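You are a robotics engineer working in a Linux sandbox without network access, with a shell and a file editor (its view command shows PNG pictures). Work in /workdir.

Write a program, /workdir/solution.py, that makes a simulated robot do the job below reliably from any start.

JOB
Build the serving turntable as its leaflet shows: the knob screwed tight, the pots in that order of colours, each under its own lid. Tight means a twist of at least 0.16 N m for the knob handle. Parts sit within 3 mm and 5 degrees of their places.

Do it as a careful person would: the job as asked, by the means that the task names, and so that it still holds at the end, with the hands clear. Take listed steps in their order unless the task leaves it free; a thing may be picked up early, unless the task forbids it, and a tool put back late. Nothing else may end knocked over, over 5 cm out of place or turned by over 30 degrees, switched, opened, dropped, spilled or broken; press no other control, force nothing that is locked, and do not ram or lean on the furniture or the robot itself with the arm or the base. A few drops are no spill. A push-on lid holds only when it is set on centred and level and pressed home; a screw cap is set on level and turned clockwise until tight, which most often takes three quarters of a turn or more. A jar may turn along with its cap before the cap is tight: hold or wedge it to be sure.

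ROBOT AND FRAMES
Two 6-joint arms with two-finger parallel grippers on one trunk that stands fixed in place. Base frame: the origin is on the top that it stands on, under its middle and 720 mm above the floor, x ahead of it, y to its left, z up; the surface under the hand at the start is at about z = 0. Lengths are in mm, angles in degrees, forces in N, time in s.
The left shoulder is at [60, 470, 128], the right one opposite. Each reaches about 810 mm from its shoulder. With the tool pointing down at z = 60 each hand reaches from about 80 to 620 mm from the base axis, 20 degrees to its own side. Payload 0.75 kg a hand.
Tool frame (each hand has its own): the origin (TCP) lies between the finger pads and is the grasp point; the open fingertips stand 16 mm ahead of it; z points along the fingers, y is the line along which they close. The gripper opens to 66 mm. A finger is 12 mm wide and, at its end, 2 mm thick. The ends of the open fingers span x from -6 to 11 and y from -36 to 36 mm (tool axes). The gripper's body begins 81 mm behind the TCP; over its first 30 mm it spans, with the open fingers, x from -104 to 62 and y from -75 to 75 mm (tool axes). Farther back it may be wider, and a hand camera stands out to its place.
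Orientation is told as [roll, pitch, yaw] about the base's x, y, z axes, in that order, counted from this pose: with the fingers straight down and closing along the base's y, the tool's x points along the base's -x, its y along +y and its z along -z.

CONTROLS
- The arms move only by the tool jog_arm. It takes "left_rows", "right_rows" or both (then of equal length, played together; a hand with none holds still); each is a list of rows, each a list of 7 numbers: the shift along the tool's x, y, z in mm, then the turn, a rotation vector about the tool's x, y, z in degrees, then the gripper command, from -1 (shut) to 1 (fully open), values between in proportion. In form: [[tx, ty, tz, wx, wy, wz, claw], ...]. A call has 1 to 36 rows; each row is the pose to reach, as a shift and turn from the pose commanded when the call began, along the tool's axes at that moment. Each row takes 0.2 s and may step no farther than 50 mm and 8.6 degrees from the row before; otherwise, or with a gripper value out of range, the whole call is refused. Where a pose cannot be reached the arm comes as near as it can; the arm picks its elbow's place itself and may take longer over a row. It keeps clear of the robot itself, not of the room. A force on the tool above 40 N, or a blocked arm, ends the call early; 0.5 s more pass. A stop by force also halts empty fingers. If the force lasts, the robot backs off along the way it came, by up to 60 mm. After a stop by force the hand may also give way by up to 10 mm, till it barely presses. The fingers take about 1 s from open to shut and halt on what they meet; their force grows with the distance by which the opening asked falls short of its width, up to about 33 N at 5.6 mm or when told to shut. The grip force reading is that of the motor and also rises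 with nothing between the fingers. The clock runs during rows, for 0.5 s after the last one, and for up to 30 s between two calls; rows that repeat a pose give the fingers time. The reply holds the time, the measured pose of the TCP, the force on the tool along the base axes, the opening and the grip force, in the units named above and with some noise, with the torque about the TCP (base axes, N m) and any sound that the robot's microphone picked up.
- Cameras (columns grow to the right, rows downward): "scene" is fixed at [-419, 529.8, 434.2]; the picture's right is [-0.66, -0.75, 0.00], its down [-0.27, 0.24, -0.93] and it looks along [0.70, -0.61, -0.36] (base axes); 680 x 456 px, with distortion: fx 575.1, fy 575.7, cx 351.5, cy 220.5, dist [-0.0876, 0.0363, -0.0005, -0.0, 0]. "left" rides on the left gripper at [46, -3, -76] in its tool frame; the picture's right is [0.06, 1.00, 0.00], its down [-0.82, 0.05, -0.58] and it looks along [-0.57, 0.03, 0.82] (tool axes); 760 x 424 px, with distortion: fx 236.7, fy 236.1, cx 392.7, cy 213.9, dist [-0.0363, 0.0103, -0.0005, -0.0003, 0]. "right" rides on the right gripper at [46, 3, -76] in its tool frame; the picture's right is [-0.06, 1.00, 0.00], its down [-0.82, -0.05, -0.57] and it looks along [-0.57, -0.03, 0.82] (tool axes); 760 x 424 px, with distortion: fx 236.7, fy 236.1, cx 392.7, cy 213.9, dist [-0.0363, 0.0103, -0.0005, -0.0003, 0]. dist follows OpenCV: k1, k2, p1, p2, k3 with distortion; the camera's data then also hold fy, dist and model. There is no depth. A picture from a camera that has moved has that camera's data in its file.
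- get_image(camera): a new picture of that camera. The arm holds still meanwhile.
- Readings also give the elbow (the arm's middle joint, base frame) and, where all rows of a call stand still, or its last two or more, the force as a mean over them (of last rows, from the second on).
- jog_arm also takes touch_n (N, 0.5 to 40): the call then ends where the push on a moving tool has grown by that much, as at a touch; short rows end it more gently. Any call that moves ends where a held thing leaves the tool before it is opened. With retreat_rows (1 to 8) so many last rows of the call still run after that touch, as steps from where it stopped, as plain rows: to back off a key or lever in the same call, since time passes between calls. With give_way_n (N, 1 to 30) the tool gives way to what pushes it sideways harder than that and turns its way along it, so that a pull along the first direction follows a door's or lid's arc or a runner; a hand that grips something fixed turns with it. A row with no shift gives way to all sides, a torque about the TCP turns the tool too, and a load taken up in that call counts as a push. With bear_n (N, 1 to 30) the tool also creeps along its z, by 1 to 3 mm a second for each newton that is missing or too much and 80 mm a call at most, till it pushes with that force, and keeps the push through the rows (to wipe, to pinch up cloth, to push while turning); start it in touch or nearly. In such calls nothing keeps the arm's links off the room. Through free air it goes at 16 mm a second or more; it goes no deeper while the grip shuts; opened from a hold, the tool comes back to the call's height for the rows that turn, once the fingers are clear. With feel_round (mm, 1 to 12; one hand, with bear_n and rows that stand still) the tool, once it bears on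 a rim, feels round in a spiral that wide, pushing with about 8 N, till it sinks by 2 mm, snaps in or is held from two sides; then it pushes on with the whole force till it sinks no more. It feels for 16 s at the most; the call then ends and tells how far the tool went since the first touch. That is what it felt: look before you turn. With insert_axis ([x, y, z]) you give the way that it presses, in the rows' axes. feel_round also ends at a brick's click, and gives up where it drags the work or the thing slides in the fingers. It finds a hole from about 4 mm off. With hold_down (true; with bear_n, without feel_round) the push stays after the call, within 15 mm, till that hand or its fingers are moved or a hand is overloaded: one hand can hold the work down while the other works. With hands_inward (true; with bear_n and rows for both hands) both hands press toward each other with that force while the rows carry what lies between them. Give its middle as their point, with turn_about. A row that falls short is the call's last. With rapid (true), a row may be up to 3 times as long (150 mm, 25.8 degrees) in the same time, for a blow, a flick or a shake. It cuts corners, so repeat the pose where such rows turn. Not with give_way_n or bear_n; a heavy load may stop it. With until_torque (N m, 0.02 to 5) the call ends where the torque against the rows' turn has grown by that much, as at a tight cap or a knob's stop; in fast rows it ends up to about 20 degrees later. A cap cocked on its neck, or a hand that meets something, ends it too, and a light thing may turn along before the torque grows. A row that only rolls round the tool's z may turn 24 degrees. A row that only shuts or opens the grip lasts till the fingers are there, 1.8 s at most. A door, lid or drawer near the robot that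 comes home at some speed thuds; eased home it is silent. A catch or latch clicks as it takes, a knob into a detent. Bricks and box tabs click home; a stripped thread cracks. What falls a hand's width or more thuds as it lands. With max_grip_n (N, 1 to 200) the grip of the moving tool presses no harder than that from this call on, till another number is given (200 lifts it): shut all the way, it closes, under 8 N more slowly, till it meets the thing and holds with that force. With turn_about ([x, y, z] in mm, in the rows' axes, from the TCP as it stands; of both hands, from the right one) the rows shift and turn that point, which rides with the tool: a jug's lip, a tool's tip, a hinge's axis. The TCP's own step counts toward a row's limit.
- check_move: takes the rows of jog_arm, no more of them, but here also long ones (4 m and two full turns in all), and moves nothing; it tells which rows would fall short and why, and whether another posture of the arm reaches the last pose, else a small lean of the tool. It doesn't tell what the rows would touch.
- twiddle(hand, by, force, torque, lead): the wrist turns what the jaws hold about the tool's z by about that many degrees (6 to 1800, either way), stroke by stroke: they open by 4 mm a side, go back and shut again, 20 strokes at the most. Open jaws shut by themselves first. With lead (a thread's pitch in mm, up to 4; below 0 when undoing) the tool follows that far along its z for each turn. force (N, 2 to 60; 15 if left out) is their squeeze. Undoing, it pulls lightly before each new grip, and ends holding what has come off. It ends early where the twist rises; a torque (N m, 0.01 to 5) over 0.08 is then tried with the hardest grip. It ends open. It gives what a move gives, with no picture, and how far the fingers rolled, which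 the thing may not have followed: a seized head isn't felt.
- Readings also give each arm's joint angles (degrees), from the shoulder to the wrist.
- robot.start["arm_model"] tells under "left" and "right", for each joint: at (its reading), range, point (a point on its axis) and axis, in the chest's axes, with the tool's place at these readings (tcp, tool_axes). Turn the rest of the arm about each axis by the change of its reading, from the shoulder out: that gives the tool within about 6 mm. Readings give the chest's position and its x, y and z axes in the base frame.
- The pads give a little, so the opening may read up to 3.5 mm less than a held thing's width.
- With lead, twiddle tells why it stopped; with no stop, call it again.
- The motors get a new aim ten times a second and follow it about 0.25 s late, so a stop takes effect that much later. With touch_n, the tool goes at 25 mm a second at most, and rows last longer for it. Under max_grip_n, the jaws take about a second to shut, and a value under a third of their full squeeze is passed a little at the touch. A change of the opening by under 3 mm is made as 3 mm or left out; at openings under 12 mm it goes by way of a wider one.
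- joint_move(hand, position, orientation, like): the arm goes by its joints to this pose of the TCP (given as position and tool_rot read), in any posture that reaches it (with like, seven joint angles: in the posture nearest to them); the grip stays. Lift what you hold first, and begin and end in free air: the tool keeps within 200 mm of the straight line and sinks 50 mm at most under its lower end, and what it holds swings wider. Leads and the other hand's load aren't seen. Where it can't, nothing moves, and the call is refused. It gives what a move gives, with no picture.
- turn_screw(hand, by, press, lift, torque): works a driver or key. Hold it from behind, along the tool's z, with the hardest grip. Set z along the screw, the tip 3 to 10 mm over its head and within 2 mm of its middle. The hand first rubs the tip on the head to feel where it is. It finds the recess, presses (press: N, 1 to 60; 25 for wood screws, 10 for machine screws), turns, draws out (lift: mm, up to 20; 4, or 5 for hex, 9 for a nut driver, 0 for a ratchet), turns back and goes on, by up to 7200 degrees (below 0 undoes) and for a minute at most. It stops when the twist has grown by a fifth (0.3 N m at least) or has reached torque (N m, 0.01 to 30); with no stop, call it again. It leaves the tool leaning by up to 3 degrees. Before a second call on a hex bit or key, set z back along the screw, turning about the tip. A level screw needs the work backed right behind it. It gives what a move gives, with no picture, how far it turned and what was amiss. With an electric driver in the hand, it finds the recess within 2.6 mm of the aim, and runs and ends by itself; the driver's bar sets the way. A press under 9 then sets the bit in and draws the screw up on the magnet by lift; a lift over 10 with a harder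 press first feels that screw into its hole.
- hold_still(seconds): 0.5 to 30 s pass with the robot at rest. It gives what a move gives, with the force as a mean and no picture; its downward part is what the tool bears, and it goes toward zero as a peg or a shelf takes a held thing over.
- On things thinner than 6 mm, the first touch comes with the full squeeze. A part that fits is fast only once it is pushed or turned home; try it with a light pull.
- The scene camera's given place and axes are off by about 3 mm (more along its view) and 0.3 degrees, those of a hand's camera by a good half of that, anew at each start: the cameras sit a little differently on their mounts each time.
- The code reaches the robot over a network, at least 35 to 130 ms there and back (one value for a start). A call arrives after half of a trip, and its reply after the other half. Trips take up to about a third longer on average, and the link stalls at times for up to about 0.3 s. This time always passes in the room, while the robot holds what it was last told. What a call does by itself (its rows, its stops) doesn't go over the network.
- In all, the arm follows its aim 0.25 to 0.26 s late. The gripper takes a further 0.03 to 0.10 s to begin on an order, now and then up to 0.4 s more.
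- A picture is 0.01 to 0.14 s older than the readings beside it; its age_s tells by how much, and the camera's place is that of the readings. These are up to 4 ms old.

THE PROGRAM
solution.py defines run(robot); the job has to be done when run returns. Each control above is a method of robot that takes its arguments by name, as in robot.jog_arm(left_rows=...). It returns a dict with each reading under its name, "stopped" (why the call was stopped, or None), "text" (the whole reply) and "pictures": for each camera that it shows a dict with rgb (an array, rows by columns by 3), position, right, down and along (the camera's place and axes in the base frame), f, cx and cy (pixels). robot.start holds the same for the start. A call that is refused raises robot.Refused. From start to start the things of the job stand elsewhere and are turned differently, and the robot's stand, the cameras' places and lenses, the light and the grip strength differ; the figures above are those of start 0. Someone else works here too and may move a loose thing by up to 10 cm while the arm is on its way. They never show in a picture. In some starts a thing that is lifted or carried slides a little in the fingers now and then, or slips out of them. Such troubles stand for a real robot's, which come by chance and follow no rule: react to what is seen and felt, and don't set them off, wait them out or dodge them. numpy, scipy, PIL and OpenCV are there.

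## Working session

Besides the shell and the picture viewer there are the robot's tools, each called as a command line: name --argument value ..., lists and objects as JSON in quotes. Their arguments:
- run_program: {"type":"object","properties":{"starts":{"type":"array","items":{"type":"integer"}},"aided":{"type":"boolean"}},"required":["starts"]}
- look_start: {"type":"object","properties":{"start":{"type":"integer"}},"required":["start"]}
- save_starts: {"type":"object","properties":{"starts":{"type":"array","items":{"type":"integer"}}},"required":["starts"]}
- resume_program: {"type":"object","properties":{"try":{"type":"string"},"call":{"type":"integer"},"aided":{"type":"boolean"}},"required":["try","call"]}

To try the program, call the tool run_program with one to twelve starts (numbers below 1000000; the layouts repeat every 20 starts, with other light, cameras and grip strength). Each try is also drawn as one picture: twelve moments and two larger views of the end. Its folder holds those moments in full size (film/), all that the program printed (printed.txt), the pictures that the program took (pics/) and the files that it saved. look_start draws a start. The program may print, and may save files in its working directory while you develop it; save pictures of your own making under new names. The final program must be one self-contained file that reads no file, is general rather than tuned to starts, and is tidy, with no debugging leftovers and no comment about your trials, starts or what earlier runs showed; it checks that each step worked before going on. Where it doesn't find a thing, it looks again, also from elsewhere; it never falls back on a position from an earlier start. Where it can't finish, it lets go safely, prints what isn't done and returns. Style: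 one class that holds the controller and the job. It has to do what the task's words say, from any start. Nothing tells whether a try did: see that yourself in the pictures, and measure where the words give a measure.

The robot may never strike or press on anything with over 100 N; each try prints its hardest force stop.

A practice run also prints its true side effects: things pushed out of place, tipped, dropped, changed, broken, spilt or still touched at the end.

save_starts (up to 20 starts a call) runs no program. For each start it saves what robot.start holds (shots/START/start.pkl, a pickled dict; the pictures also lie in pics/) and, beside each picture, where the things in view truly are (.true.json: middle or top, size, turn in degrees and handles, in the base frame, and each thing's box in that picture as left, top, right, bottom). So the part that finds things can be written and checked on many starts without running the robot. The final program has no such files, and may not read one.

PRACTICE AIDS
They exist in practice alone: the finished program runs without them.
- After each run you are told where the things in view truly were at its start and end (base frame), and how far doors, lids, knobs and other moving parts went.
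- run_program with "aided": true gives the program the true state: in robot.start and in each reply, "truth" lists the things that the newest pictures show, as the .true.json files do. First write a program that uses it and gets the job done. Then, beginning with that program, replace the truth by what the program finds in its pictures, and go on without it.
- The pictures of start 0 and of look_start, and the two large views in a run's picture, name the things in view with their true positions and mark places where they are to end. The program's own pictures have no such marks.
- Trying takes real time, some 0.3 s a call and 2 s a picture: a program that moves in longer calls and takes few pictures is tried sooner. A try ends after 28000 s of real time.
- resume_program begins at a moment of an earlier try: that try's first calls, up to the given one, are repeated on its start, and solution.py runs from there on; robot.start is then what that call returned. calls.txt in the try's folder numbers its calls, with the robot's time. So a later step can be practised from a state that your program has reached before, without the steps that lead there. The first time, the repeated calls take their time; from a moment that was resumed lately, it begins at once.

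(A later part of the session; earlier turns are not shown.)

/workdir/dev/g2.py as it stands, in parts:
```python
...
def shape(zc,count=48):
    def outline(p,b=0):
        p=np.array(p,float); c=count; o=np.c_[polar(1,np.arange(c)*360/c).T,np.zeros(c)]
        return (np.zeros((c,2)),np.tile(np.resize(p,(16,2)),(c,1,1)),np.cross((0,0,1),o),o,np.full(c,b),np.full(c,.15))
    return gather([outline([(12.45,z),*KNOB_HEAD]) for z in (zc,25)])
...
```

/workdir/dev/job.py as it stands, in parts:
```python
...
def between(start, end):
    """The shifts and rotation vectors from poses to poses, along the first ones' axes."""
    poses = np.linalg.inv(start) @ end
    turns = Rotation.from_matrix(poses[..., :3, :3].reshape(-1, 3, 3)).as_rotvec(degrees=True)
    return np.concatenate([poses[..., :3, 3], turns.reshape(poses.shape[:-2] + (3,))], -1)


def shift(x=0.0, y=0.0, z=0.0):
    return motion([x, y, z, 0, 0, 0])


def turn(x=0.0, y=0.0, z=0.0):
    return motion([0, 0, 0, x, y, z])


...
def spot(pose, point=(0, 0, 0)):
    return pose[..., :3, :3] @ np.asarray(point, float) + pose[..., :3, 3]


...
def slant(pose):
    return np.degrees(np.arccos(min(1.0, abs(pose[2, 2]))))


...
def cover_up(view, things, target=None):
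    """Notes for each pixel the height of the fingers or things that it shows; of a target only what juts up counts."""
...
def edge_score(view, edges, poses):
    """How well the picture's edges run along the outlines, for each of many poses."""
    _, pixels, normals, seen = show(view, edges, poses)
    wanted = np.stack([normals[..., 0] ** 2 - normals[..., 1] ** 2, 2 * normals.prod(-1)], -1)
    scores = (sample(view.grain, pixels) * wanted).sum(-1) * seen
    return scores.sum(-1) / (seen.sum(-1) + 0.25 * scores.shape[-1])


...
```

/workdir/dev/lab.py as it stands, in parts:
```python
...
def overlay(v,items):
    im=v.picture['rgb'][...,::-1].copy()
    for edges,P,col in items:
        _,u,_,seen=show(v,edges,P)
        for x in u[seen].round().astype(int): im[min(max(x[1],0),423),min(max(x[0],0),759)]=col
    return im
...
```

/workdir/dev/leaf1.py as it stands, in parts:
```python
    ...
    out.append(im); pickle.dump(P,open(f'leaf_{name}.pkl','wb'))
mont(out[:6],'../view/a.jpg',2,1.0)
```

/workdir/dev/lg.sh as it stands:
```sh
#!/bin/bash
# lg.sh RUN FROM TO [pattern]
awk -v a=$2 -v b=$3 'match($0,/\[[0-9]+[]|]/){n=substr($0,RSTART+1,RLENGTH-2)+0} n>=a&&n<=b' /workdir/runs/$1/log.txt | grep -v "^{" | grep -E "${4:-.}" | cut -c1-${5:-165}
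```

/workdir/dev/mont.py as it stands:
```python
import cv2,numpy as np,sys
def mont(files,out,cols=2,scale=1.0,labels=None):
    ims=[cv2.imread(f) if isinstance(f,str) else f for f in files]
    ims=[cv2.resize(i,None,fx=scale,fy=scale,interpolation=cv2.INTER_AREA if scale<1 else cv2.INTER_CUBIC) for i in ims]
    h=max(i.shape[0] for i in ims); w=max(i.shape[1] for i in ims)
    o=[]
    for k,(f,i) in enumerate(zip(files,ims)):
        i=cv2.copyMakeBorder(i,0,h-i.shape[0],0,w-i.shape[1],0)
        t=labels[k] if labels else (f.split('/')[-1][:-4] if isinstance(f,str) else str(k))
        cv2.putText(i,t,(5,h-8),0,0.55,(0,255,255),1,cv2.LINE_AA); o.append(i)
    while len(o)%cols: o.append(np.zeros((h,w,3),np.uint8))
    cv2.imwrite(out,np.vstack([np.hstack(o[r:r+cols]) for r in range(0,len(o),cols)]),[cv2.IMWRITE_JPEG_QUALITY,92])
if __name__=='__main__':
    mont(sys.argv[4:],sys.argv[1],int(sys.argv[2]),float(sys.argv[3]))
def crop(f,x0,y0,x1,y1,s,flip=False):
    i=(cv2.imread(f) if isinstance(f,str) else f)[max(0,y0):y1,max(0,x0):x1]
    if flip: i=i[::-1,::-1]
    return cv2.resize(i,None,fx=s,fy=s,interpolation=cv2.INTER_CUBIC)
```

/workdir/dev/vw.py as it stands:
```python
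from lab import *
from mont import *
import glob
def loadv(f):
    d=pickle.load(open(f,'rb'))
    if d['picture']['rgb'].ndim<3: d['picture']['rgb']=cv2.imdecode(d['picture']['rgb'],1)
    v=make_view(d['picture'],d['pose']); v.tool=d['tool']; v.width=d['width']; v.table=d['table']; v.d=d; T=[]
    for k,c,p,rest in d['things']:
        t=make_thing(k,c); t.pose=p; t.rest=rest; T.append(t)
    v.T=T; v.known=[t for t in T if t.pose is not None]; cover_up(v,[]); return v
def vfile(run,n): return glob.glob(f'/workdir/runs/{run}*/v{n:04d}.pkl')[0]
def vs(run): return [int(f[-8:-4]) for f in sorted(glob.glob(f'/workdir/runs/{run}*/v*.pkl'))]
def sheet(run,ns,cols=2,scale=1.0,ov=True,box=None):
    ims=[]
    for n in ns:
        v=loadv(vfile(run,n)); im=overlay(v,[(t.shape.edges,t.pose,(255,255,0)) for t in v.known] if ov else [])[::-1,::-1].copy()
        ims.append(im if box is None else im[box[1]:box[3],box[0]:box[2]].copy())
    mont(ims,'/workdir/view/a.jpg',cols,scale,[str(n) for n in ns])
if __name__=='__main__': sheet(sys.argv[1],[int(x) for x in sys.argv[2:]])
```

run_program --starts '[6,7,8,9]'

```text
start 6: the program ran to its end; ended at 275 s after 166 calls; force stops 0; side effects: none; picture: runs/022_start6/film.png
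truly, at the start (base frame, mm): turntable base middle [331.0, -21.0, 50.0], turned -93.0 degrees; steel ball middle [123.0, 312.0, 21.0], turned -103.0 degrees; steel ball middle [112.0, 261.0, 21.0], turned -103.0 degrees; steel ball middle [100.0, 210.0, 21.0], turned -103.0 degrees; steel ball middle [89.0, 160.0, 21.0], turned -103.0 degrees; steel ball middle [77.0, 109.0, 21.0], turned -103.0 degrees; platter middle [345.0, 291.0, 22.0], turned -101.0 degrees; relish pot middle [415.0, -185.0, 21.0], turned -95.0 degrees; pot lid middle [95.0, -317.0, 16.0], turned -106.0 degrees; relish pot middle [493.0, -172.0, 21.0], turned -88.0 degrees; pot lid middle [118.0, -140.0, 16.0], turned -77.0 degrees; relish pot middle [297.0, -178.0, 21.0], turned -99.0 degrees; pot lid middle [225.0, -376.0, 16.0], turned -81.0 degrees; relish pot middle [527.0, -271.0, 21.0], turned -98.0 degrees; pot lid middle [209.0, -284.0, 16.0], turned -107.0 degrees; relish pot middle [427.0, -274.0, 21.0], turned -110.0 degrees
truly, at the end (base frame, mm): turntable base middle [331.0, -21.0, 50.0], turned -93.0 degrees; steel ball middle [335.0, 53.0, 32.0], turned -93.0 degrees; steel ball middle [264.0, -54.0, 32.0], turned -117.0 degrees; steel ball middle [398.0, 13.0, 32.0], turned -79.0 degrees; steel ball middle [326.0, -97.0, 32.0], turned -136.0 degrees; steel ball middle [393.0, -62.0, 32.0], turned -109.0 degrees; platter middle [345.0, 291.0, 22.0], turned -101.0 degrees; relish pot middle [415.0, -185.0, 21.0], turned -95.0 degrees; pot lid middle [95.0, -317.0, 16.0], turned -106.0 degrees; relish pot middle [493.0, -172.0, 21.0], turned -88.0 degrees; pot lid middle [118.0, -140.0, 16.0], turned -77.0 degrees; relish pot middle [297.0, -178.0, 21.0], turned -99.0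 degrees; pot lid middle [225.0, -376.0, 16.0], turned -81.0 degrees; relish pot middle [527.0, -271.0, 21.0], turned -98.0 degrees; pot lid middle [209.0, -284.0, 16.0], turned -107.0 degrees; relish pot middle [427.0, -274.0, 21.0], turned -110.0 degrees
  [142] jog_arm STOP 
right_elbow: [-11.1, -497.8, 423.9]
left joints allow a turn about the tool's z of: [200.0, -140.0]
chest position: [-0.1, -0.1, 128.0]
chest axes: [[1.0, 0.0, 0.0], [0.0, 1.0, 0.0], [0.0, 0.0, 1.0]]
[143] Setback: the left hand was stopped on its way
  [145] jog_arm STOP 
right_elbow: [-11.1, -497.8, 423.9]
left joints allow a turn about the tool's z of: [200.0, -140.0]
chest position: [-0.1, -0.1, 128.0]
chest axes: [[1.0, 0.0, 0.0], [0.0, 1.0, 0.0], [0.0, 0.0, 1.0]]
[146] Setback: the left hand was stopped on its way
  [148] jog_arm STOP 
right_elbow: [-11.1, -497.8, 423.9]
left joints allow a turn about the tool's z of: [200.0, -140.0]
chest position: [-0.1, -0.1, 128.0]
chest axes: [[1.0, 0.0, 0.0], [0.0, 1.0, 0.0], [0.0, 0.0, 1.0]]
[149] Setback: the left hand was stopped on its way
  [151] jog_arm STOP 
right_elbow: [-11.1, -497.8, 423.9]
left joints allow a turn about the tool's z of: [200.0, -140.0]
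chest position: [-0.1, -0.1, 128.0]
chest axes: [[1.0, 0.0, 0.0], [0.0, 1.0, 0.0], [0.0, 0.0, 1.0]]
[152] Setback: the left hand was stopped on its way
  [154] jog_arm STOP 
right_elbow: [-11.1, -497.8, 423.9]
left joints allow a turn about the tool's z of: [200.0, -140.0]
chest position: [-0.1, -0.1, 128.0]
chest axes: [[1.0, 0.0, 0.0], [0.0, 1.0, 0.0], [0.0, 0.0, 1.0]]
[155] Setback: the left hand was stopped on its way
  [157] jog_arm STOP 
right_elbow: [-11.1, -497.8, 423.9]
left joints allow a turn about the tool's z of: [200.0, -140.0]
chest position: [-0.1, -0.1, 128.0]
chest axes: [[1.0, 0.0, 0.0], [0.0, 1.0, 0.0], [0.0, 0.0, 1.0]]
[158] Setback: the left hand was stopped on its way
  [160] jog_arm STOP 
right_elbow: [-11.1, -497.8, 423.9]
left joints allow a turn about the tool's z of: [200.0, -140.0]
chest position: [-0.1, -0.1, 128.0]
chest axes: [[1.0, 0.0, 0.0], [0.0, 1.0, 0.0], [0.0, 0.0, 1.0]]
[161] Setback: the left hand was stopped on its way
  [163] jog_arm STOP 0.1]
right_elbow: [-11.1, -497.8, 423.9]
left joints allow a turn about the tool's z of: [90.0, 0.0]
chest position: [-0.1, -0.1, 128.0]
chest axes: [[1.0, 0.0, 0.0], [0.0, 1.0, 0.0], [0.0, 0.0, 1.0]]
[164] Setback: the left hand was stopped on its way
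Not done, as there were too many setbacks. Not placed: platter, red pot, green pot, yellow pot, blue pot, white pot, red lid, green lid, yellow lid, blue lid, white lid, knob, ball. The knob is not tight.

start 7: the program ran to its end; ended at 694 s after 409 calls; force stops 0; side effects: none; picture: runs/022_start7/film.png
truly, at the start (base frame, mm): turntable base middle [345.0, 4.0, 50.0], turned -80.0 degrees; steel ball middle [92.0, 324.0, 21.0], turned -75.0 degrees; steel ball middle [105.0, 274.0, 21.0], turned -75.0 degrees; steel ball middle [119.0, 224.0, 21.0], turned -75.0 degrees; steel ball middle [133.0, 174.0, 21.0], turned -75.0 degrees; steel ball middle [147.0, 124.0, 21.0], turned -75.0 degrees; steel ball middle [161.0, 74.0, 21.0], turned -75.0 degrees; platter middle [334.0, 270.0, 22.0], turned -95.0 degrees; relish pot middle [401.0, -177.0, 21.0], turned -84.0 degrees; pot lid middle [142.0, -361.0, 16.0], turned -94.0 degrees; relish pot middle [526.0, -144.0, 21.0], turned -88.0 degrees; pot lid middle [123.0, -46.0, 16.0], turned -114.0 degrees; relish pot middle [303.0, -159.0, 21.0], turned -96.0 degrees; pot lid middle [236.0, -365.0, 16.0], turned -57.0 degrees; relish pot middle [516.0, -251.0, 21.0], turned -124.0 degrees; pot lid middle [142.0, -169.0, 16.0], turned -128.0 degrees
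truly, at the end (base frame, mm): turntable base middle [330.0, -13.0, 50.0], turned -97.0 degrees; platter middle [331.0, -12.0, 64.0], turned 3.0 degrees; relish pot middle [255.0, 7.0, 73.0], turned -127.0 degrees; pot lid middle [142.0, -361.0, 16.0], turned -94.0 degrees; relish pot middle [288.0, -77.0, 73.0], turned -53.0 degrees; pot lid middle [288.0, -76.0, 102.0], turned -136.0 degrees; relish pot middle [378.0, -71.0, 73.0], turned -7.0 degrees; pot lid middle [378.0, -71.0, 102.0], turned -37.0 degrees; relish pot middle [402.0, 14.0, 73.0], turned 49.0 degrees; pot lid middle [142.0, -169.0, 16.0], turned -128.0 degrees; relish pot middle [326.0, 64.0, 73.0], turned 103.0 degrees; pot lid middle [257.0, -259.0, 16.0], turned -85.0 degrees; knob handle middle [330.0, -13.0, 114.0], turned -100.0 degrees; rosette middle [280.0, 530.0, 8.0], turned -90.0 degrees; rosette middle [220.0, 530.0, 8.0], turned -90.0 degrees; ceiling beam middle [320.0, 591.0, 15.0], turned 0.0 degrees
  [385] jog_arm STOP  body; short by 6.0 mm and 0.0 degrees)
right joints allow a turn about the tool's z of: [0.0, -30.0]
chest position: [-0.1, 0.1, 127.9]
chest axes: [[1.0, 0.0, 0.0], [0.0, 1.0, 0.0], [0.0, 0.0, 1.0]]
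[386] Setback: the hand did not get round the white lid
  [388] jog_arm STOP  body; short by 3.0 mm and 3.0 degrees)
right joints allow a turn about the tool's z of: [0.0, -80.0]
chest position: [-0.1, 0.1, 127.9]
chest axes: [[1.0, 0.0, 0.0], [0.0, 1.0, 0.0], [0.0, 0.0, 1.0]]
[389] Setback: the right hand was stopped on its way
  [391] jog_arm STOP  body; short by 5.0 mm and 0.0 degrees)
right joints allow a turn about the tool's z of: [0.0, -80.0]
chest position: [-0.1, 0.1, 127.9]
chest axes: [[1.0, 0.0, 0.0], [0.0, 1.0, 0.0], [0.0, 0.0, 1.0]]
[392] Setback: the right hand was stopped on its way
  [394] jog_arm STOP  body; short by 6.0 mm and 0.0 degrees)
right joints allow a turn about the tool's z of: [0.0, -80.0]
chest position: [-0.1, 0.1, 127.9]
chest axes: [[1.0, 0.0, 0.0], [0.0, 1.0, 0.0], [0.0, 0.0, 1.0]]
[395] Setback: the right hand was stopped on its way
  [397] jog_arm STOP  body; short by 6.0 mm and 0.0 degrees)
right joints allow a turn about the tool's z of: [0.0, -80.0]
chest position: [-0.1, 0.1, 127.9]
chest axes: [[1.0, 0.0, 0.0], [0.0, 1.0, 0.0], [0.0, 0.0, 1.0]]
[398] Setback: the right hand was stopped on its way
  [400] jog_arm STOP  body; short by 6.0 mm and 0.0 degrees)
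right joints allow a turn about the tool's z of: [0.0, -80.0]
chest position: [-0.1, 0.1, 127.9]
chest axes: [[1.0, 0.0, 0.0], [0.0, 1.0, 0.0], [0.0, 0.0, 1.0]]
[401] Setback: the right hand was stopped on its way
  [403] jog_arm STOP  body; short by 4.0 mm and 0.0 degrees)
right joints allow a turn about the tool's z of: [0.0, -80.0]
chest position: [-0.1, 0.1, 127.9]
chest axes: [[1.0, 0.0, 0.0], [0.0, 1.0, 0.0], [0.0, 0.0, 1.0]]
[404] Setback: the right hand was stopped on its way
  [406] jog_arm STOP  body; short by 6.0 mm and 0.0 degrees)
right joints allow a turn about the tool's z of: [0.0, -80.0]
chest position: [-0.1, 0.1, 127.9]
chest axes: [[1.0, 0.0, 0.0], [0.0, 1.0, 0.0], [0.0, 0.0, 1.0]]
[407] Setback: the right hand was stopped on its way
Not done, as there were too many setbacks. Not placed: red lid, green lid, white lid.

start 8: the program ran to its end; ended at 402 s after 245 calls; force stops 0; side effects: none; picture: runs/022_start8/film.png
truly, at the start (base frame, mm): turntable base middle [305.0, -5.0, 50.0], turned -77.0 degrees; steel ball middle [194.0, 442.0, 21.0], turned -92.0 degrees; steel ball middle [192.0, 390.0, 21.0], turned -92.0 degrees; steel ball middle [190.0, 338.0, 21.0], turned -92.0 degrees; steel ball middle [188.0, 286.0, 21.0], turned -92.0 degrees; steel ball middle [186.0, 234.0, 21.0], turned -92.0 degrees; steel ball middle [184.0, 182.0, 21.0], turned -92.0 degrees; platter middle [357.0, 284.0, 22.0], turned -92.0 degrees; relish pot middle [412.0, -176.0, 21.0], turned -88.0 degrees; pot lid middle [93.0, -288.0, 16.0], turned -110.0 degrees; relish pot middle [523.0, -180.0, 21.0], turned -84.0 degrees; pot lid middle [241.0, -186.0, 16.0], turned -87.0 degrees; relish pot middle [325.0, -181.0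, 21.0], turned -85.0 degrees; pot lid middle [284.0, -372.0, 16.0], turned -91.0 degrees; relish pot middle [605.0, -177.0, 21.0], turned -103.0 degrees; pot lid middle [222.0, -280.0, 16.0], turned -66.0 degrees
truly, at the end (base frame, mm): turntable base middle [305.0, -5.0, 50.0], turned -77.0 degrees; platter middle [304.0, -6.0, 64.0], turned -123.0 degrees; relish pot middle [412.0, -176.0, 21.0], turned -88.0 degrees; pot lid middle [93.0, -288.0, 16.0], turned -110.0 degrees; relish pot middle [523.0, -180.0, 21.0], turned -84.0 degrees; pot lid middle [241.0, -186.0, 16.0], turned -87.0 degrees; relish pot middle [325.0, -181.0, 21.0], turned -85.0 degrees; pot lid middle [284.0, -372.0, 16.0], turned -91.0 degrees; relish pot middle [605.0, -177.0, 21.0], turned -103.0 degrees; pot lid middle [222.0, -280.0, 16.0], turned -66.0 degrees; relish pot middle [436.0, -256.0, 21.0], turned -96.0 degrees; pot lid middle [323.0, -262.0, 16.0], turned -107.0 degrees; knob handle middle [504.0, -429.0, 15.0], turned -105.0 degrees; ball block middle [189.0, 311.0, 8.0], turned -92.0 degrees; rosette middle [280.0, 530.0, 8.0], turned -90.0 degrees; rosette middle [220.0, 530.0, 8.0], turned -90.0 degrees
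  [126] jog_arm STOP  9.2]
right_elbow: [-11.2, -497.0, 424.2]
left joints allow a turn about the tool's z of: [0.0, -60.0]
chest position: [0.1, 0.1, 128.0]
chest axes: [[1.0, 0.0, 0.0], [0.0, 1.0, 0.0], [0.0, 0.0, 1.0]]
[127] Setback: the hand did not get round the ball
  [131] jog_arm STOP , 9.2]
right_elbow: [-11.2, -497.0, 424.2]
left joints allow a turn about the tool's z of: [50.0, 0.0]
chest position: [0.1, 0.1, 128.0]
chest axes: [[1.0, 0.0, 0.0], [0.0, 1.0, 0.0], [0.0, 0.0, 1.0]]
[132] Setback: the hand did not get round the ball
  [136] jog_arm STOP  9.2]
right_elbow: [-11.2, -497.0, 424.2]
left joints allow a turn about the tool's z of: [0.0, -60.0]
chest position: [0.1, 0.1, 128.0]
chest axes: [[1.0, 0.0, 0.0], [0.0, 1.0, 0.0], [0.0, 0.0, 1.0]]
[137] Setback: the hand did not get round the ball
  [141] jog_arm STOP , 9.2]
right_elbow: [-11.2, -497.0, 424.2]
left joints allow a turn about the tool's z of: [50.0, 0.0]
chest position: [0.1, 0.1, 128.0]
chest axes: [[1.0, 0.0, 0.0], [0.0, 1.0, 0.0], [0.0, 0.0, 1.0]]
[142] Setback: the hand did not get round the ball
[191] Setback: the knob is not where it was
Not done, as these were not found: knob. Not placed: red pot, green pot, yellow pot, blue pot, white pot, red lid, green lid, yellow lid, blue lid, white lid, knob. The knob is not tight.

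start 9: the program ran to its end; ended at 415 s after 244 calls; force stops 0; side effects: none; picture: runs/022_start9/film.png
truly, at the start (base frame, mm): turntable base middle [275.0, -95.0, 50.0], turned -86.0 degrees; steel ball middle [158.0, 340.0, 21.0], turned -82.0 degrees; steel ball middle [165.0, 289.0, 21.0], turned -82.0 degrees; steel ball middle [171.0, 237.0, 21.0], turned -82.0 degrees; steel ball middle [178.0, 186.0, 21.0], turned -82.0 degrees; steel ball middle [185.0, 134.0, 21.0], turned -82.0 degrees; steel ball middle [192.0, 83.0, 21.0], turned -82.0 degrees; platter middle [350.0, 177.0, 22.0], turned -87.0 degrees; relish pot middle [407.0, -253.0, 21.0], turned -90.0 degrees; pot lid middle [196.0, -445.0, 16.0], turned -101.0 degrees; relish pot middle [436.0, -154.0, 21.0], turned -78.0 degrees; pot lid middle [162.0, -263.0, 16.0], turned -67.0 degrees; relish pot middle [323.0, -274.0, 21.0], turned -92.0 degrees; pot lid middle [291.0, -442.0, 16.0], turned -58.0 degrees; relish pot middle [489.0, -342.0, 21.0], turned -84.0 degrees; pot lid middle [161.0, -356.0, 16.0], turned -93.0 degrees
truly, at the end (base frame, mm): turntable base middle [226.0, -204.0, 50.0], turned -91.0 degrees; steel ball middle [162.0, -165.0, 32.0], turned -95.0 degrees; steel ball middle [291.0, -167.0, 32.0], turned -141.0 degrees; steel ball middle [290.0, -242.0, 32.0], turned -96.0 degrees; steel ball middle [225.0, -279.0, 32.0], turned -96.0 degrees; platter middle [254.0, -72.0, 49.0], turned -114.0 degrees; relish pot middle [407.0, -253.0, 21.0], turned -90.0 degrees; pot lid middle [196.0, -445.0, 16.0], turned -101.0 degrees; relish pot middle [436.0, -154.0, 21.0], turned -78.0 degrees; pot lid middle [135.0, -291.0, 16.0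], turned -79.0 degrees; relish pot middle [327.0, -282.0, 21.0], turned -84.0 degrees; pot lid middle [291.0, -442.0, 16.0], turned -58.0 degrees; relish pot middle [489.0, -342.0, 21.0], turned -84.0 degrees; pot lid middle [161.0, -356.0, 16.0], turned -93.0 degrees; relish pot middle [409.0, -335.0, 21.0], turned -80.0 degrees; pot lid middle [275.0, -348.0, 16.0], turned -92.0 degrees
  [187] jog_arm STOP stopped in row 11 (left hand): the held thing left the tool; the commanded pose is now the measured one
[188] Setback: the platter has slipped out
Not done, as these were not found: platter. Not placed: platter, red pot, green pot, yellow pot, blue pot, white pot, red lid, green lid, yellow lid, blue lid, white lid, knob. The knob is not tight.
```

```bash
cd /workdir/dev && python dg.py 022 | cut -c1-700; grep -n -A6 "^142\b" ../runs/022_start6/calls.txt | cut -c1-300 | head -20; ls ../runs/022_start6 | grep -v "^v\|^ck" 
```

```text
022_start6 | 55:search 27 ; 142:STOP   [142] jog_arm STOP  ; 143:!the left hand was stopped on its way ; 145:STOP   [145] jog_arm STOP  ; 146:!the left hand was stopped on its way ; 148:STOP   [148] jog_arm STOP  ; 149:!the left hand was stopped on its way ; 151:STOP   [151] jog_arm STOP  ; 152:!the left hand was stopped on its way ; 154:STOP   [154] jog_arm STOP  ; 155:!the left hand was stopped on its way ; 157:STOP   [157] jog_arm STOP  ; 158:!the left hand was stopped on its way ; 160:STOP   [160] jog_arm STOP  ; 161:!the left hand was stopped on its way ; 163:STOP   [163] jog_arm STOP 0.1] ; 164:!the left hand was stopped on its way
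   ins []
   twist 
   grip []
022_start7 | 63:search 35 ; 385:STOP   [385] jog_arm STOP  body;  ; 386:!the hand did not get round the white lid ; 388:STOP   [388] jog_arm STOP  body;  ; 389:!the right hand was stopped on its way ; 391:STOP   [391] jog_arm STOP  body;  ; 392:!the right hand was stopped on its way ; 394:STOP   [394] jog_arm STOP  body;  ; 395:!the right hand was stopped on its way ; 397:STOP   [397] jog_arm STOP  body;  ; 398:!the right hand was stopped on its way ; 400:STOP   [400] jog_arm STOP  body;  ; 401:!the right hand was stopped on its way ; 403:STOP   [403] jog_arm STOP  body;  ; 404:!the right hand was stopped on its way ; 406:STOP   [406] jog_arm STOP  body;  ; 407:!the right hand was stopped on
   ins []
   twist 0.01 0.07 0.07 0.04 0.07 0.04 0.05 -0.03* 0.29 0.38 0.29
   grip []
022_start8 | 53:search 25 ; 126:STOP   [126] jog_arm STOP  9.2] ; 127:!the hand did not get round the ball ; 131:STOP   [131] jog_arm STOP , 9.2] ; 132:!the hand did not get round the ball ; 136:STOP   [136] jog_arm STOP  9.2] ; 137:!the hand did not get round the ball ; 141:STOP   [141] jog_arm STOP , 9.2] ; 142:!the hand did not get round the ball ; 191:!the knob is not where it was
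   ins []
   twist 
   grip []
022_start9 | 53:search 25 ; 187:STOP the held thing left the tool ; 188:!the platter has slipped out
   ins ['183:platter s1 FAIL']
   twist 
   grip ['176:platter sup 0.20 none']
142:142 236.3 s jog_arm
143-143 237.1 s joint_move
144-144 239.2 s jog_arm
145-145 241.1 s jog_arm
146-146 241.9 s joint_move
147-147 243.8 s jog_arm
148-148 245.7 s jog_arm
calls.txt
film
film.png
log.txt
pics
printed.txt
solution.py
```

View /workdir/runs/022_start9/film.png

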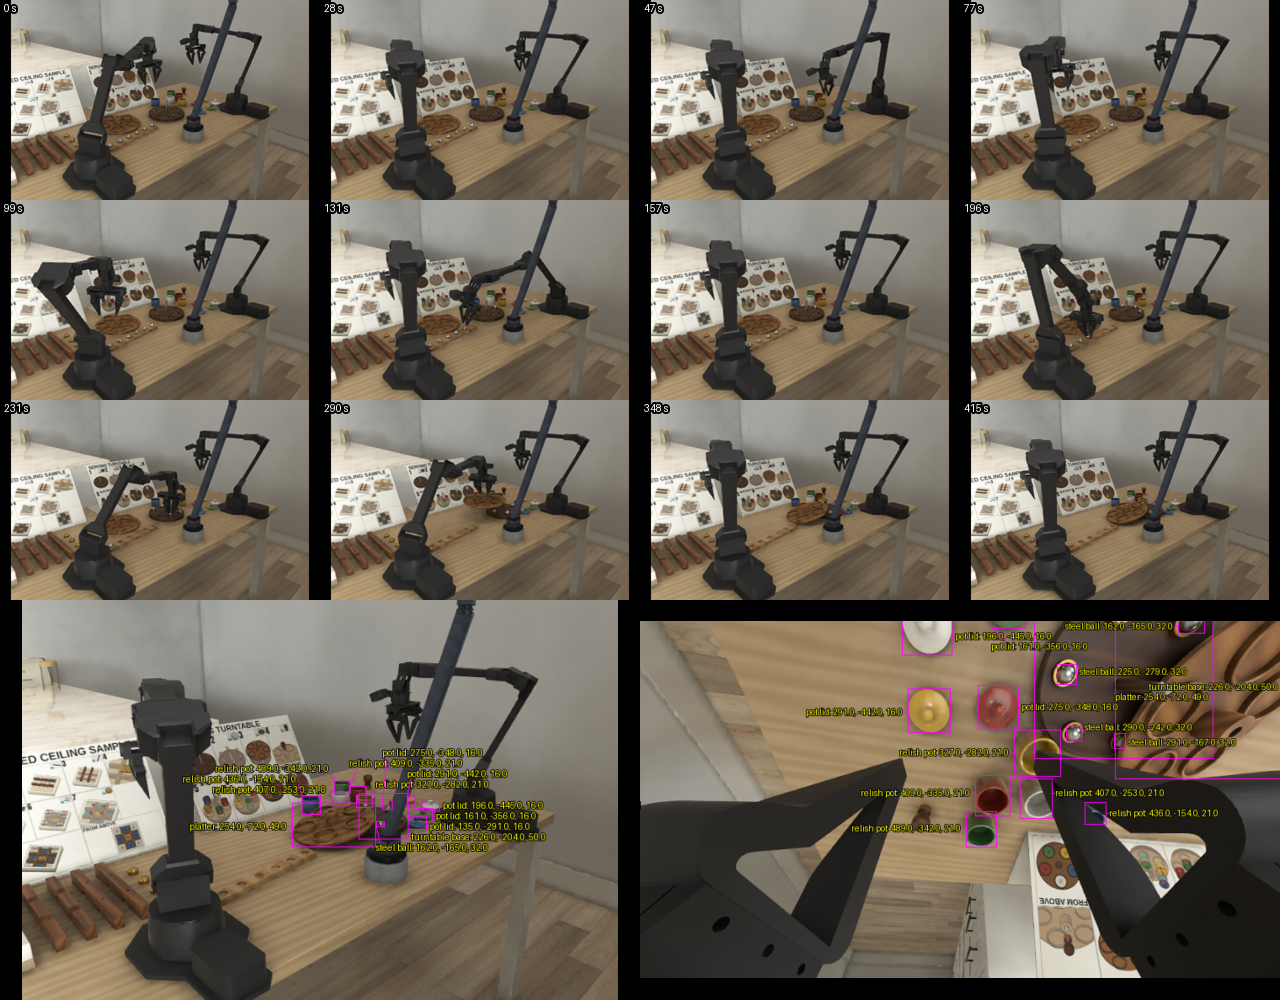

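```bash
cd /workdir/dev && ./lg.sh 022_start9 160 190 | grep -v "see ball"; python -c "
from vw import *
print([n for n in vs('022_start9') if 160<n<190])
sheet('022_start9',[n for n in vs('022_start9') if 166<n<190],2,1.0)"
```

```text
[160|266s] look left [270.4 -24.8  74.3]
[160|266s]   see base [273.2 -95.4   0. ] seen 0.26 sup 0.77 like 0.56 tilt 0.3 d=[-0.3  0.1  0. ]
=== STEP 160 placed 6 real 229
[162|268s] look left [253.  -41.2 144.4]
[162|268s]   see base [273.5 -95.3   0.2] seen 0.34 sup 0.88 like 0.62 tilt 0.1 d=[0.3 0.1 0.2]
[163|268s] look left [253.  -41.2 144.4]
[163|268s]   see base [273.5 -95.4   0. ] seen 0.34 sup 0.88 like 0.62 tilt 0.1 d=[-0. -0.  0.]
[165|270s] look left [252.4 -40.2 160.4]
[165|270s]   see base [273.3 -95.6   0.1] seen 0.35 sup 0.86 like 0.62 tilt 0.1 d=[-0.2 -0.2  0.1]
[167|274s] look left [254.9 -42.5 150.1]
[167|274s]   see base [273.2 -95.3   0.3] seen 0.44 sup 0.94 like 0.57 tilt 0.2 d=[-0.   0.3  0.3]
[169|278s] look left [353.2 173.8  71.5]
[169|278s]   see platter [350.3 176.7   0.2] seen 1.23 sup 0.79 like 0.46 tilt 0.1 d=[ 0.6 -0.1  0.2]
[172|283s] shut on platter lean 20 j6 -2 in tool [ 3.2 -0.  -0.5]
[173|284s]   width 36.7
[176|290s] look left [285.3 -91.4 133.5]
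[176|290s]   grip platter sup 0.20 none
[183|298s] insert platter at [276.2 -96.6 133.6] err [ 1.8  1.7 60. ] rot [-0.5  0.4 -0.4] w 36.4 F [-0.3, 14.5, -1.1] T [-0.15, 0.04, -0.1]
[184|300s]     down at [275.  -96.4 125.1] err [ 0.6  1.9 51.5] rot [-0.3  0.6 -0. ] w 36.4 F [7.9, -6.5, -2.2] T [0.32, -0.08, 0.14]
[185|302s]     down at [274.6 -96.7 118.6] err [ 0.2  1.6 45. ] rot [-0.1  0.   0.5] w 36.4 F [9.2, -6.8, 0.8] T [0.17, 0.09, 0.01]
[186|309s]     spiral at [274.5 -99.8 108.8] err [ 0.1 -1.5 35.2] rot [0.6 0.4 0.1] w 36.4 F [3.3, -8.2, -5.3] T [-0.11, -0.05, -0.01]
  [187] jog_arm STOP stopped in row 11 (left hand): the held thing left the tool; the commanded pose is now the measured one
[188|313s]     down at [ 263.8 -102.5   69.5] err [-10.6  -4.2  -4.1] rot [0.8 0.4 1. ] w 0.0 F [-0.3, 0.3, -0.4] T [0.13, -0.02, 0.0]
[188|313s]   inserted False
[188|313s] SETBACK the platter has slipped out
=== STEP 190 placed 6 real 274
[162, 163, 165, 167, 169, 176]
```

View /workdir/view/a.jpg

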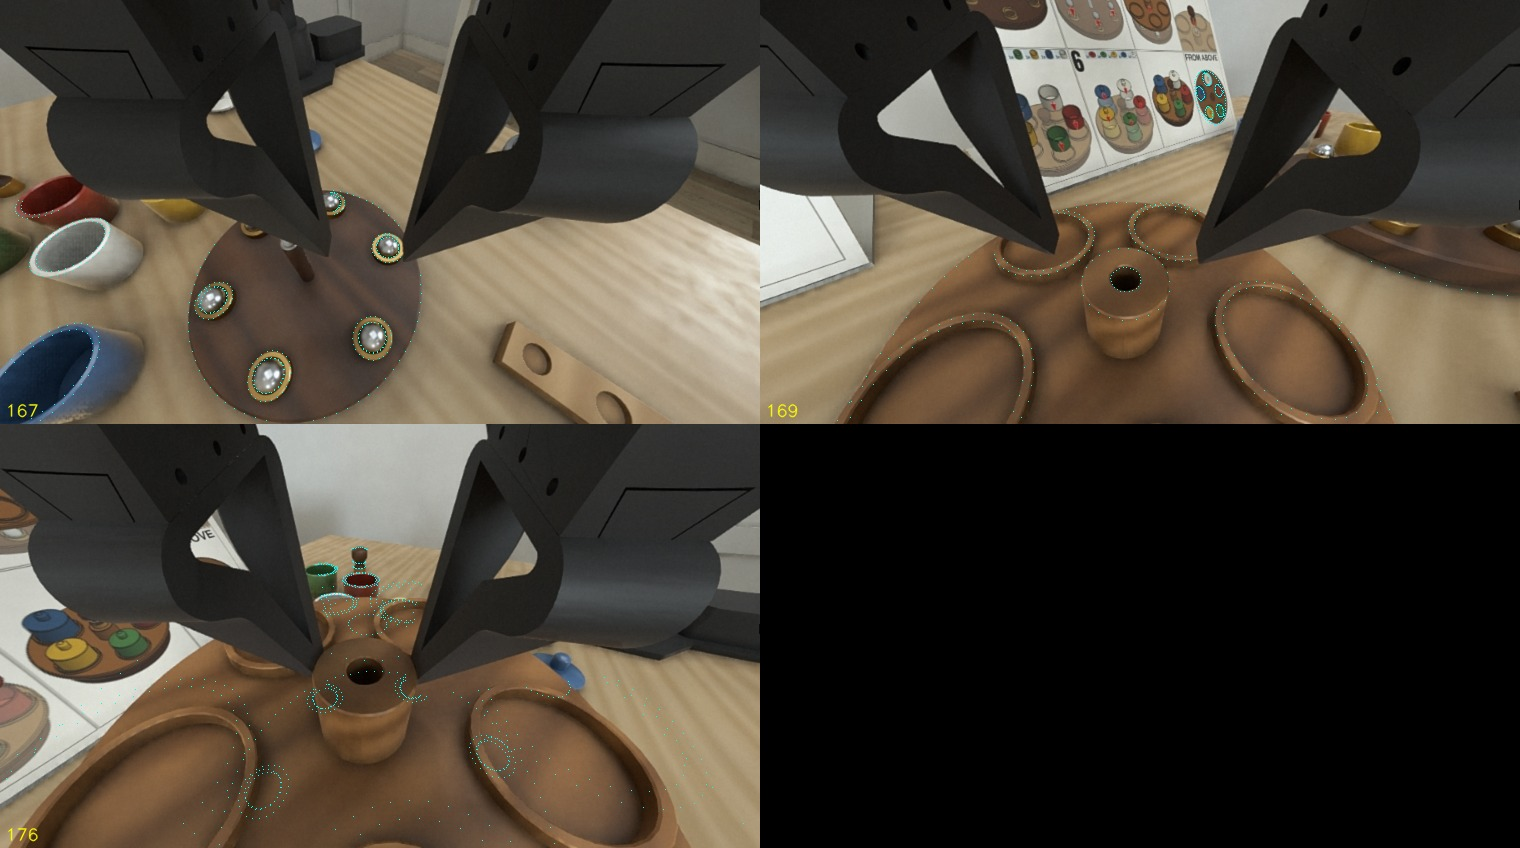

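```bash
cd /workdir/dev && cat > g5.py <<'EOF'
from vw import *
v=loadv(vfile('022_start9',176)); t=[t for t in v.T if t.kind=='platter'][0]; g0=v.d['grip']; t.pose=v.tool@g0
cover_up(v,[t],t)
P=np.array([v.tool@shift(x,0,z)@turn(y=a)@g0@turn(z=b) for x in range(-15,16,2) for z in range(-4,30,2) for a in range(-20,21,2) for b in (-4,0,4)])
sc=np.concatenate([edge_score(v,t.shape.edges,P[i:i+500]) for i in range(0,len(P),500)])
for i in np.argsort(-sc)[:5]:
    r=fit(v,t.shape.edges,P[i],(5,5,5,5,5,5),(4,3,2,2))
    print(sc[i],r.support,r.seen,between(t.pose,r.pose),'grip pt in tool',spot(np.linalg.inv(v.tool)@r.pose,(0,0,31)),slant(r.pose),spot(r.pose))
print(np.linalg.inv(t.pose)[:3,:3]@v.tool[:3,:3])
cv2.imwrite('../view/a.jpg',overlay(v,[(t.shape.edges,r.pose,(255,255,0))])[::-1,::-1])
EOF
python g5.py; grep -n "grip platter\|shut on platter" ../runs/02[0-2]*/log.txt | cut -c1-160
```

```text
0.259063061504657 0.4375 0.612 [ -3.6   2.5 -17.   -2.4  -4.   -1. ] grip pt in tool [15.5  0.4 13.2] 3.280325272580401 [282.9 -82.9  85.2]
0.25686991234931006 0.7032258064516129 0.592 [ -2.    1.4 -16.8  -2.   -3.3  -2.7] grip pt in tool [13.2  0.3 13.8] 2.4535122968089516 [283.4 -84.8  85.3]
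0.25218099095562374 0.6838709677419355 0.592 [ -1.9   1.4 -16.8  -1.9  -3.3  -2.7] grip pt in tool [13.2  0.3 13.8] 2.44678317848283 [283.5 -84.8  85.3]
0.23793135042387115 0.17751479289940827 0.648 [  0.7  -0.1 -24.4  -3.8  -6.3  -3.6] grip pt in tool [14.7  0.5 21.5] 5.938823875742419 [284.6 -87.5  77.6]
0.2357611981275051 0.4230769230769231 0.596 [ -3.8   2.7 -17.1  -1.9  -3.4  -1. ] grip pt in tool [15.4  0.4 13.3] 2.4958793662483703 [282.8 -82.6  85.1]
[[-0.8  0.5  0.3]
 [ 0.5  0.9 -0.2]
 [-0.3 -0.  -0.9]]
../runs/020_start0/log.txt:728:[237|381s] shut on platter lean 30 j6 -2 in tool [4.6 0.1 0.6]
../runs/020_start0/log.txt:731:[240|384s]   grip platter none
../runs/020_start0/log.txt:733:[242|389s]   grip platter none
../runs/020_start19/log.txt:332:[158|250s] shut on platter lean 10 j6 6 in tool [ 3.4 -0.2  0.7]
../runs/020_start19/log.txt:335:[161|253s]   grip platter [ 0.1  0.4  0.  -0.2 -0.4  0. ] seen 0.45 sup 0.72 like 0.37 w 37.4
../runs/020_start19/log.txt:337:[163|258s]   grip platter [-0. -0.  0.  0. -0.  0.] seen 0.44 sup 0.71 like 0.41 w 37.4
../runs/020_start19/log.txt:348:[180|285s] shut on platter lean 10 j6 1 in tool [ 4.2  0.4 -0.5]
../runs/021_start2/log.txt:516:[211|326s] shut on platter lean 19 j6 -1 in tool [ 3.2  0.1 -0.8]
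../runs/021_start2/log.txt:519:[214|329s]   grip platter [ 0.1  0.3  0.8  0.3 -0.3 -1.5] seen 0.76 sup 0.69 like 0.47 w 36.6
../runs/021_start2/log.txt:521:[216|334s]   grip platter [-0.  -0.   0.1 -0.1 -0.2 -0.1] seen 0.76 sup 0.70 like 0.48 w 36.6
../runs/021_start4/log.txt:527:[176|289s] shut on platter lean 0 j6 2 in tool [ 3.7 -0.5 -1.2]
../runs/021_start4/log.txt:530:[179|292s]   grip platter [ 0.5  0.2  0.5 -0.3 -0.4 -0.1] seen 0.95 sup 0.77 like 0.44 w 36.5
../runs/021_start4/log.txt:532:[181|296s]   grip platter [-0.1  0.1  0.   0.1  0.1  0.1] seen 0.96 sup 0.74 like 0.44 w 36.5
../runs/022_start7/log.txt:421:[152|265s] shut on platter lean 0 j6 1 in tool [4.2 0.5 0.8]
../runs/022_start7/log.txt:424:[156|272s]   grip platter [-0.1  0.4  1.5 -0.1 -0.4 -0. ] sup 0.74 w 37.5
../runs/022_start7/log.txt:435:[171|298s] shut on platter lean 0 j6 7 in tool [ 4.4  0.3 -0.7]
../runs/022_start8/log.txt:364:[170|286s] shut on platter lean 0 j6 -0 in tool [ 4.5  0.1 -1.2]
../runs/022_start8/log.txt:367:[174|293s]   grip platter [ 0.6  0.2 -0.4 -0.1 -0.3 -0.1] sup 0.70 w 37.6
../runs/022_start9/log.txt:346:[172|283s] shut on platter lean 20 j6 -2 in tool [ 3.2 -0.  -0.5]
../runs/022_start9/log.txt:349:[176|290s]   grip platter sup 0.20 none
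```

```bash
cd /workdir/dev && grep -n "knob" ../runs/022_start8/log.txt | grep -v "^[0-9]*:{" | cut -c1-170 | head -30; grep -m1 "^{" ../runs/022_start8/log.txt; ./lg.sh 022_start8 120 146 | grep -v "see " ; ./lg.sh 022_start8 183 200 | grep -v "see [^k]"
```

```text
34:[30|47s]   FIND knob [ 439.7 -378.    -0.4] seen 1.00 sup 0.78 like 0.60 tilt 0.1
49:[32|52s]   see knob [ 441.1 -378.1   -0.3] seen 1.00 sup 0.82 like 0.60 tilt 0.0 d=[ 1.5 -0.1 -0.3]
65:[34|56s]   see knob [ 441.6 -378.1   -0.2] seen 1.00 sup 0.90 like 0.59 tilt 0.0 d=[ 0.5  0.  -0.2]
82:[36|59s]   see knob [ 441.2 -378.1   -0.2] seen 1.00 sup 0.78 like 0.60 tilt 0.0 d=[ 0.1 -0.  -0.2]
100:[39|67s]   see knob none
118:[41|70s]   see knob none
135:[43|74s]   see knob none
158:[45|77s]   see knob none
178:[48|84s]   see knob none
198:[50|89s]   see knob none
218:[53|98s]   see knob [ 439.9 -378.     0.3] seen 1.00 sup 0.67 like 0.63 tilt 0.1 d=[-1.2  0.1  0.3]
377:[188|316s]   see knob none
379:[191|319s]   see knob none
380:[191|319s] SETBACK the knob is not where it was
394:[194|322s]   see knob none
419:[198|326s]   FIND knob [ 506.  -426.7   -1.1] seen 1.00 sup 0.53 like 0.54 tilt 0.1
432:[200|329s]   see knob [ 513.8 -429.6   -2.9] seen 1.00 sup 0.55 like 0.46 tilt 0.1 d=[ 7.8 -2.9 -2.9]
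433:[200|329s]   FIND knob [ 513.9 -429.5   -2.9] seen 1.00 sup 0.53 like 0.47 tilt 0.2
470:[206|338s]   FIND knob [ 497.7 -416.1    1.1] seen 1.00 sup 0.51 like 0.64 tilt 0.0
483:[208|341s]   FIND knob [ 502.6 -429.3   -1.6] seen 1.00 sup 0.59 like 0.63 tilt 0.1
496:[210|345s]   see knob none
497:[210|345s]   FIND knob [ 513.8 -429.6   -2.9] seen 1.00 sup 0.51 like 0.50 tilt 0.2
534:[216|356s]   FIND knob [ 369.8 -180.1    0.1] seen 0.54 sup 0.62 like 0.58 tilt 0.0
547:[218|360s]   see knob none
{'base': (307, 1), 'leaflet': (546, -28), 'platter': (357, 291), 'red pot': (443, -249), 'green pot': (611, -170), 'yellow pot': (330, -176), 'blue pot': (529, -174), 'white pot': (417, -169), 'red lid': (334, -257), 'green lid': (229, -277), 'yellow lid': (293, -368), 'blue lid': (246, -182), 'white lid': (99, -285), 'knob': (441, -378)} [(191, 444), (190, 393), (184, 187), (186, 291), (186, 239), (187, 341)]
[120|207s] insert ball at [236.8  17.2  51.8] err [-0.9 -0.9  7.2] rot [0.  0.6 0.1] w 18.2 F [-0.7, 1.2, -3.8] T [-0.14, -0.02, 0.02]
[120|207s]   inserted True
[123|210s] look left [237.5  15.5  80.1]
=== STEP 123 placed 5 real 187
[125|216s] look left [194.6 443.5  71.5]
  [126] jog_arm STOP  9.2]
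right_elbow: [-11.2, -497.0, 424.2]
left joints allow a turn about the tool's z of: [0.0, -60.0]
chest position: [0.1, 0.1, 128.0]
chest axes: [[1.0, 0.0, 0.0], [0.0, 1.0, 0.0], [0.0, 0.0, 1.0]]
[127|218s] SETBACK the hand did not get round the ball
=== STEP 128 placed 5 real 192
[130|224s] look left [195.4 448.2  71.2]
  [131] jog_arm STOP , 9.2]
right_elbow: [-11.2, -497.0, 424.2]
left joints allow a turn about the tool's z of: [50.0, 0.0]
chest position: [0.1, 0.1, 128.0]
chest axes: [[1.0, 0.0, 0.0], [0.0, 1.0, 0.0], [0.0, 0.0, 1.0]]
[132|226s] SETBACK the hand did not get round the ball
=== STEP 133 placed 5 real 196
[135|232s] look left [193.4 441.9  71.2]
  [136] jog_arm STOP  9.2]
right_elbow: [-11.2, -497.0, 424.2]
left joints allow a turn about the tool's z of: [0.0, -60.0]
chest position: [0.1, 0.1, 128.0]
chest axes: [[1.0, 0.0, 0.0], [0.0, 1.0, 0.0], [0.0, 0.0, 1.0]]
[137|234s] SETBACK the hand did not get round the ball
=== STEP 138 placed 5 real 200
[140|240s] look left [194.7 447.9  71.4]
  [141] jog_arm STOP , 9.2]
right_elbow: [-11.2, -497.0, 424.2]
left joints allow a turn about the tool's z of: [50.0, 0.0]
chest position: [0.1, 0.1, 128.0]
chest axes: [[1.0, 0.0, 0.0], [0.0, 1.0, 0.0], [0.0, 0.0, 1.0]]
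[142|243s] SETBACK the hand did not get round the ball
=== STEP 143 placed 5 real 204
[145|248s] look left [194.9 443.8  70.6]
[146|251s] shut on ball lean 0 j6 -1 in tool [ 4.1  0.1 11.9]
[185|310s] look left [308.9  -4.4 113.5]
=== STEP 185 placed 7 real 248
[188|316s] look right [ 443.9 -377.7   81.5]
[188|316s]   see knob none
[191|319s] look right [ 443.7 -377.2  153.4]
[191|319s]   see knob none
[191|319s] SETBACK the knob is not where it was
=== STEP 192 placed 7 real 254
[194|322s] look right [ 441.1 -378.5  161.6]
[194|322s]   see knob none
[196|324s] look right [ 441.  -377.5  159.4]
[198|326s] look right [ 389.1 -400.8  219.7]
[198|326s]   FIND knob [ 506.  -426.7   -1.1] seen 1.00 sup 0.53 like 0.54 tilt 0.1
[200|329s] look right [ 506.  -427.4  158.9]
[200|329s]   see knob [ 513.8 -429.6   -2.9] seen 1.00 sup 0.55 like 0.46 tilt 0.1 d=[ 7.8 -2.9 -2.9]
[200|329s]   FIND knob [ 513.9 -429.5   -2.9] seen 1.00 sup 0.53 like 0.47 tilt 0.2
```

View /workdir/runs/022_start8/film.png

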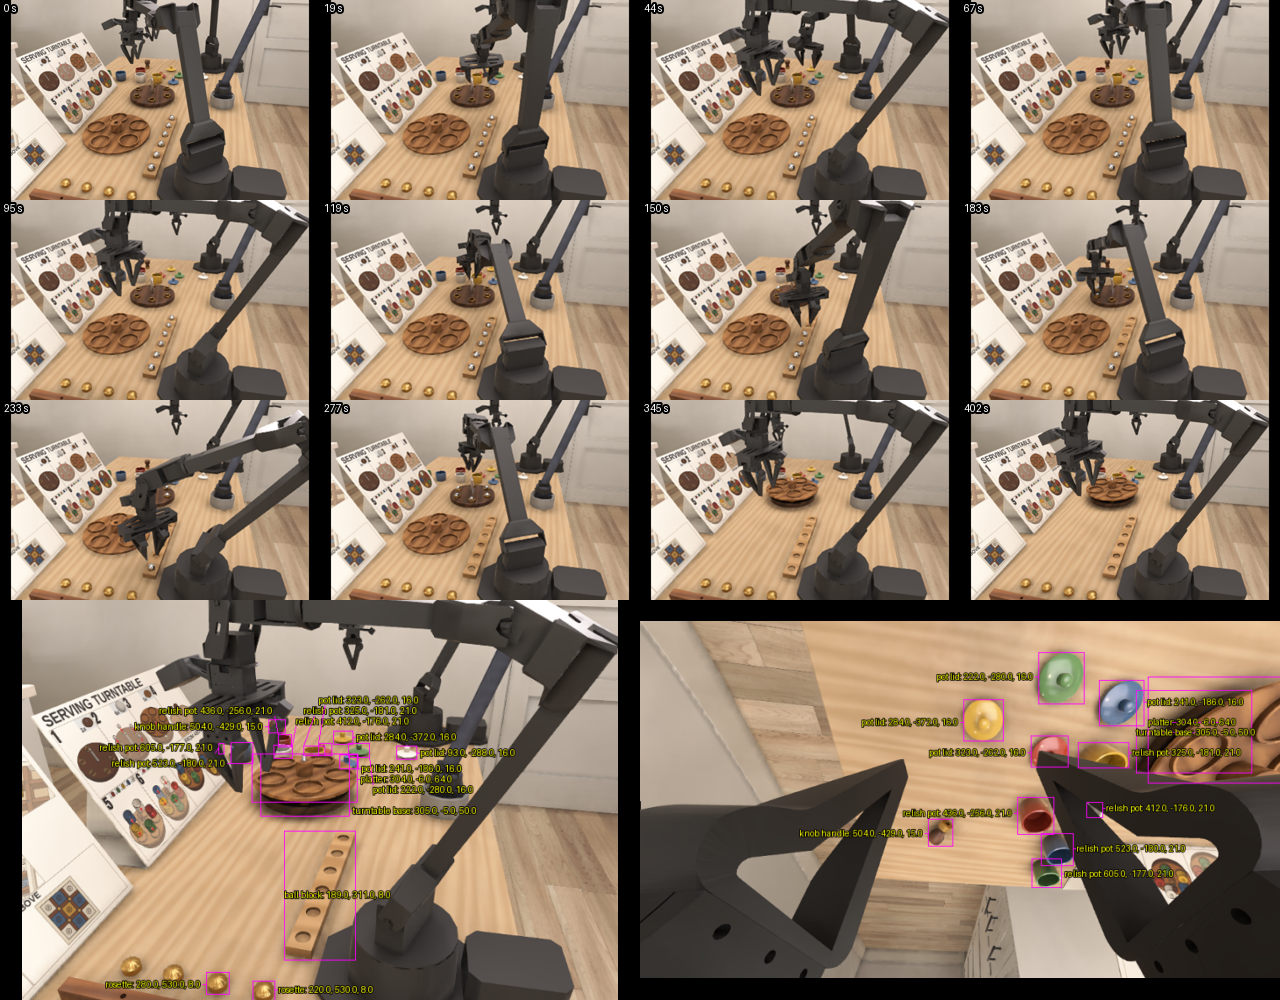

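```bash
cd /workdir/dev && grep "look " ../runs/022_start8/log.txt | sed -n '14,60p' | tr '\n' ';' | tr -s ' ' | cut -c1-1800; python -c "
from vw import *
sheet('022_start8',[53,188,191,200],2,1.0)"
```

```text
[32|52s] look right [ 410.3 -240.6 230.8];[34|56s] look right [ 280.6 -299.5 239.7];[36|59s] look right [ 140.3 -211.2 270.8];[39|67s] look left [271.3 70.7 228.6];[41|70s] look left [409.6 240.2 230.9];[43|74s] look left [279.5 300.1 240.7];[45|77s] look left [140.8 209.8 271.1];[48|84s] look right [ 540.7 -204.5 154.1];[50|89s] look right [ 100.6 -285.4 160. ];[53|98s] look left [185.3 288.5 172. ];[55|101s] look left [185.8 185. 72.1];[60|111s] look left [326.3 -73.2 93.1];[66|119s] look left [327.3 -74.7 76.8];[68|125s] look left [186.8 236.8 71.7];[73|135s] look left [379.7 -22.5 89.9];[82|145s] look left [379.1 -21.8 78.9];[84|150s] look left [189. 287.1 71.1];[89|160s] look left [252.5 -53.1 89.6];[95|167s] look left [252.1 -53.8 77.1];[97|172s] look left [190.6 338.5 70.6];[102|180s] look left [361.3 48.5 91.5];[111|191s] look left [363.2 47.7 80.5];[113|195s] look left [191.8 393. 71.2];[118|204s] look left [236.9 18.1 87.7];[123|210s] look left [237.5 15.5 80.1];[125|216s] look left [194.6 443.5 71.5];[130|224s] look left [195.4 448.2 71.2];[135|232s] look left [193.4 441.9 71.2];[140|240s] look left [194.7 447.9 71.4];[145|248s] look left [194.9 443.8 70.6];[150|258s] look left [292.6 70.3 82. ];[159|268s] look left [293.1 70.4 81.7];[161|271s] look left [308.9 0.1 138.3];[162|271s] look left [308.9 0.1 138.3];[164|273s] look left [307.7 1.6 158. ];[166|277s] look left [307.5 -0.8 142.2];[168|282s] look left [361.1 287.6 74. ];[174|293s] look left [308.5 -3.9 128.5];[185|310s] look left [308.9 -4.4 113.5];[188|316s] look right [ 443.9 -377.7 81.5];[191|319s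] look right [ 443.7 -377.2 153.4];[194|322s] look right [ 441.1 -378.5 161.6];[196|324s] look right [ 441. -377.5 159.4];[198|326s] look right [ 389.1 -400.8 219.7];[200|329s] look right [ 506. -427.4 158.
```

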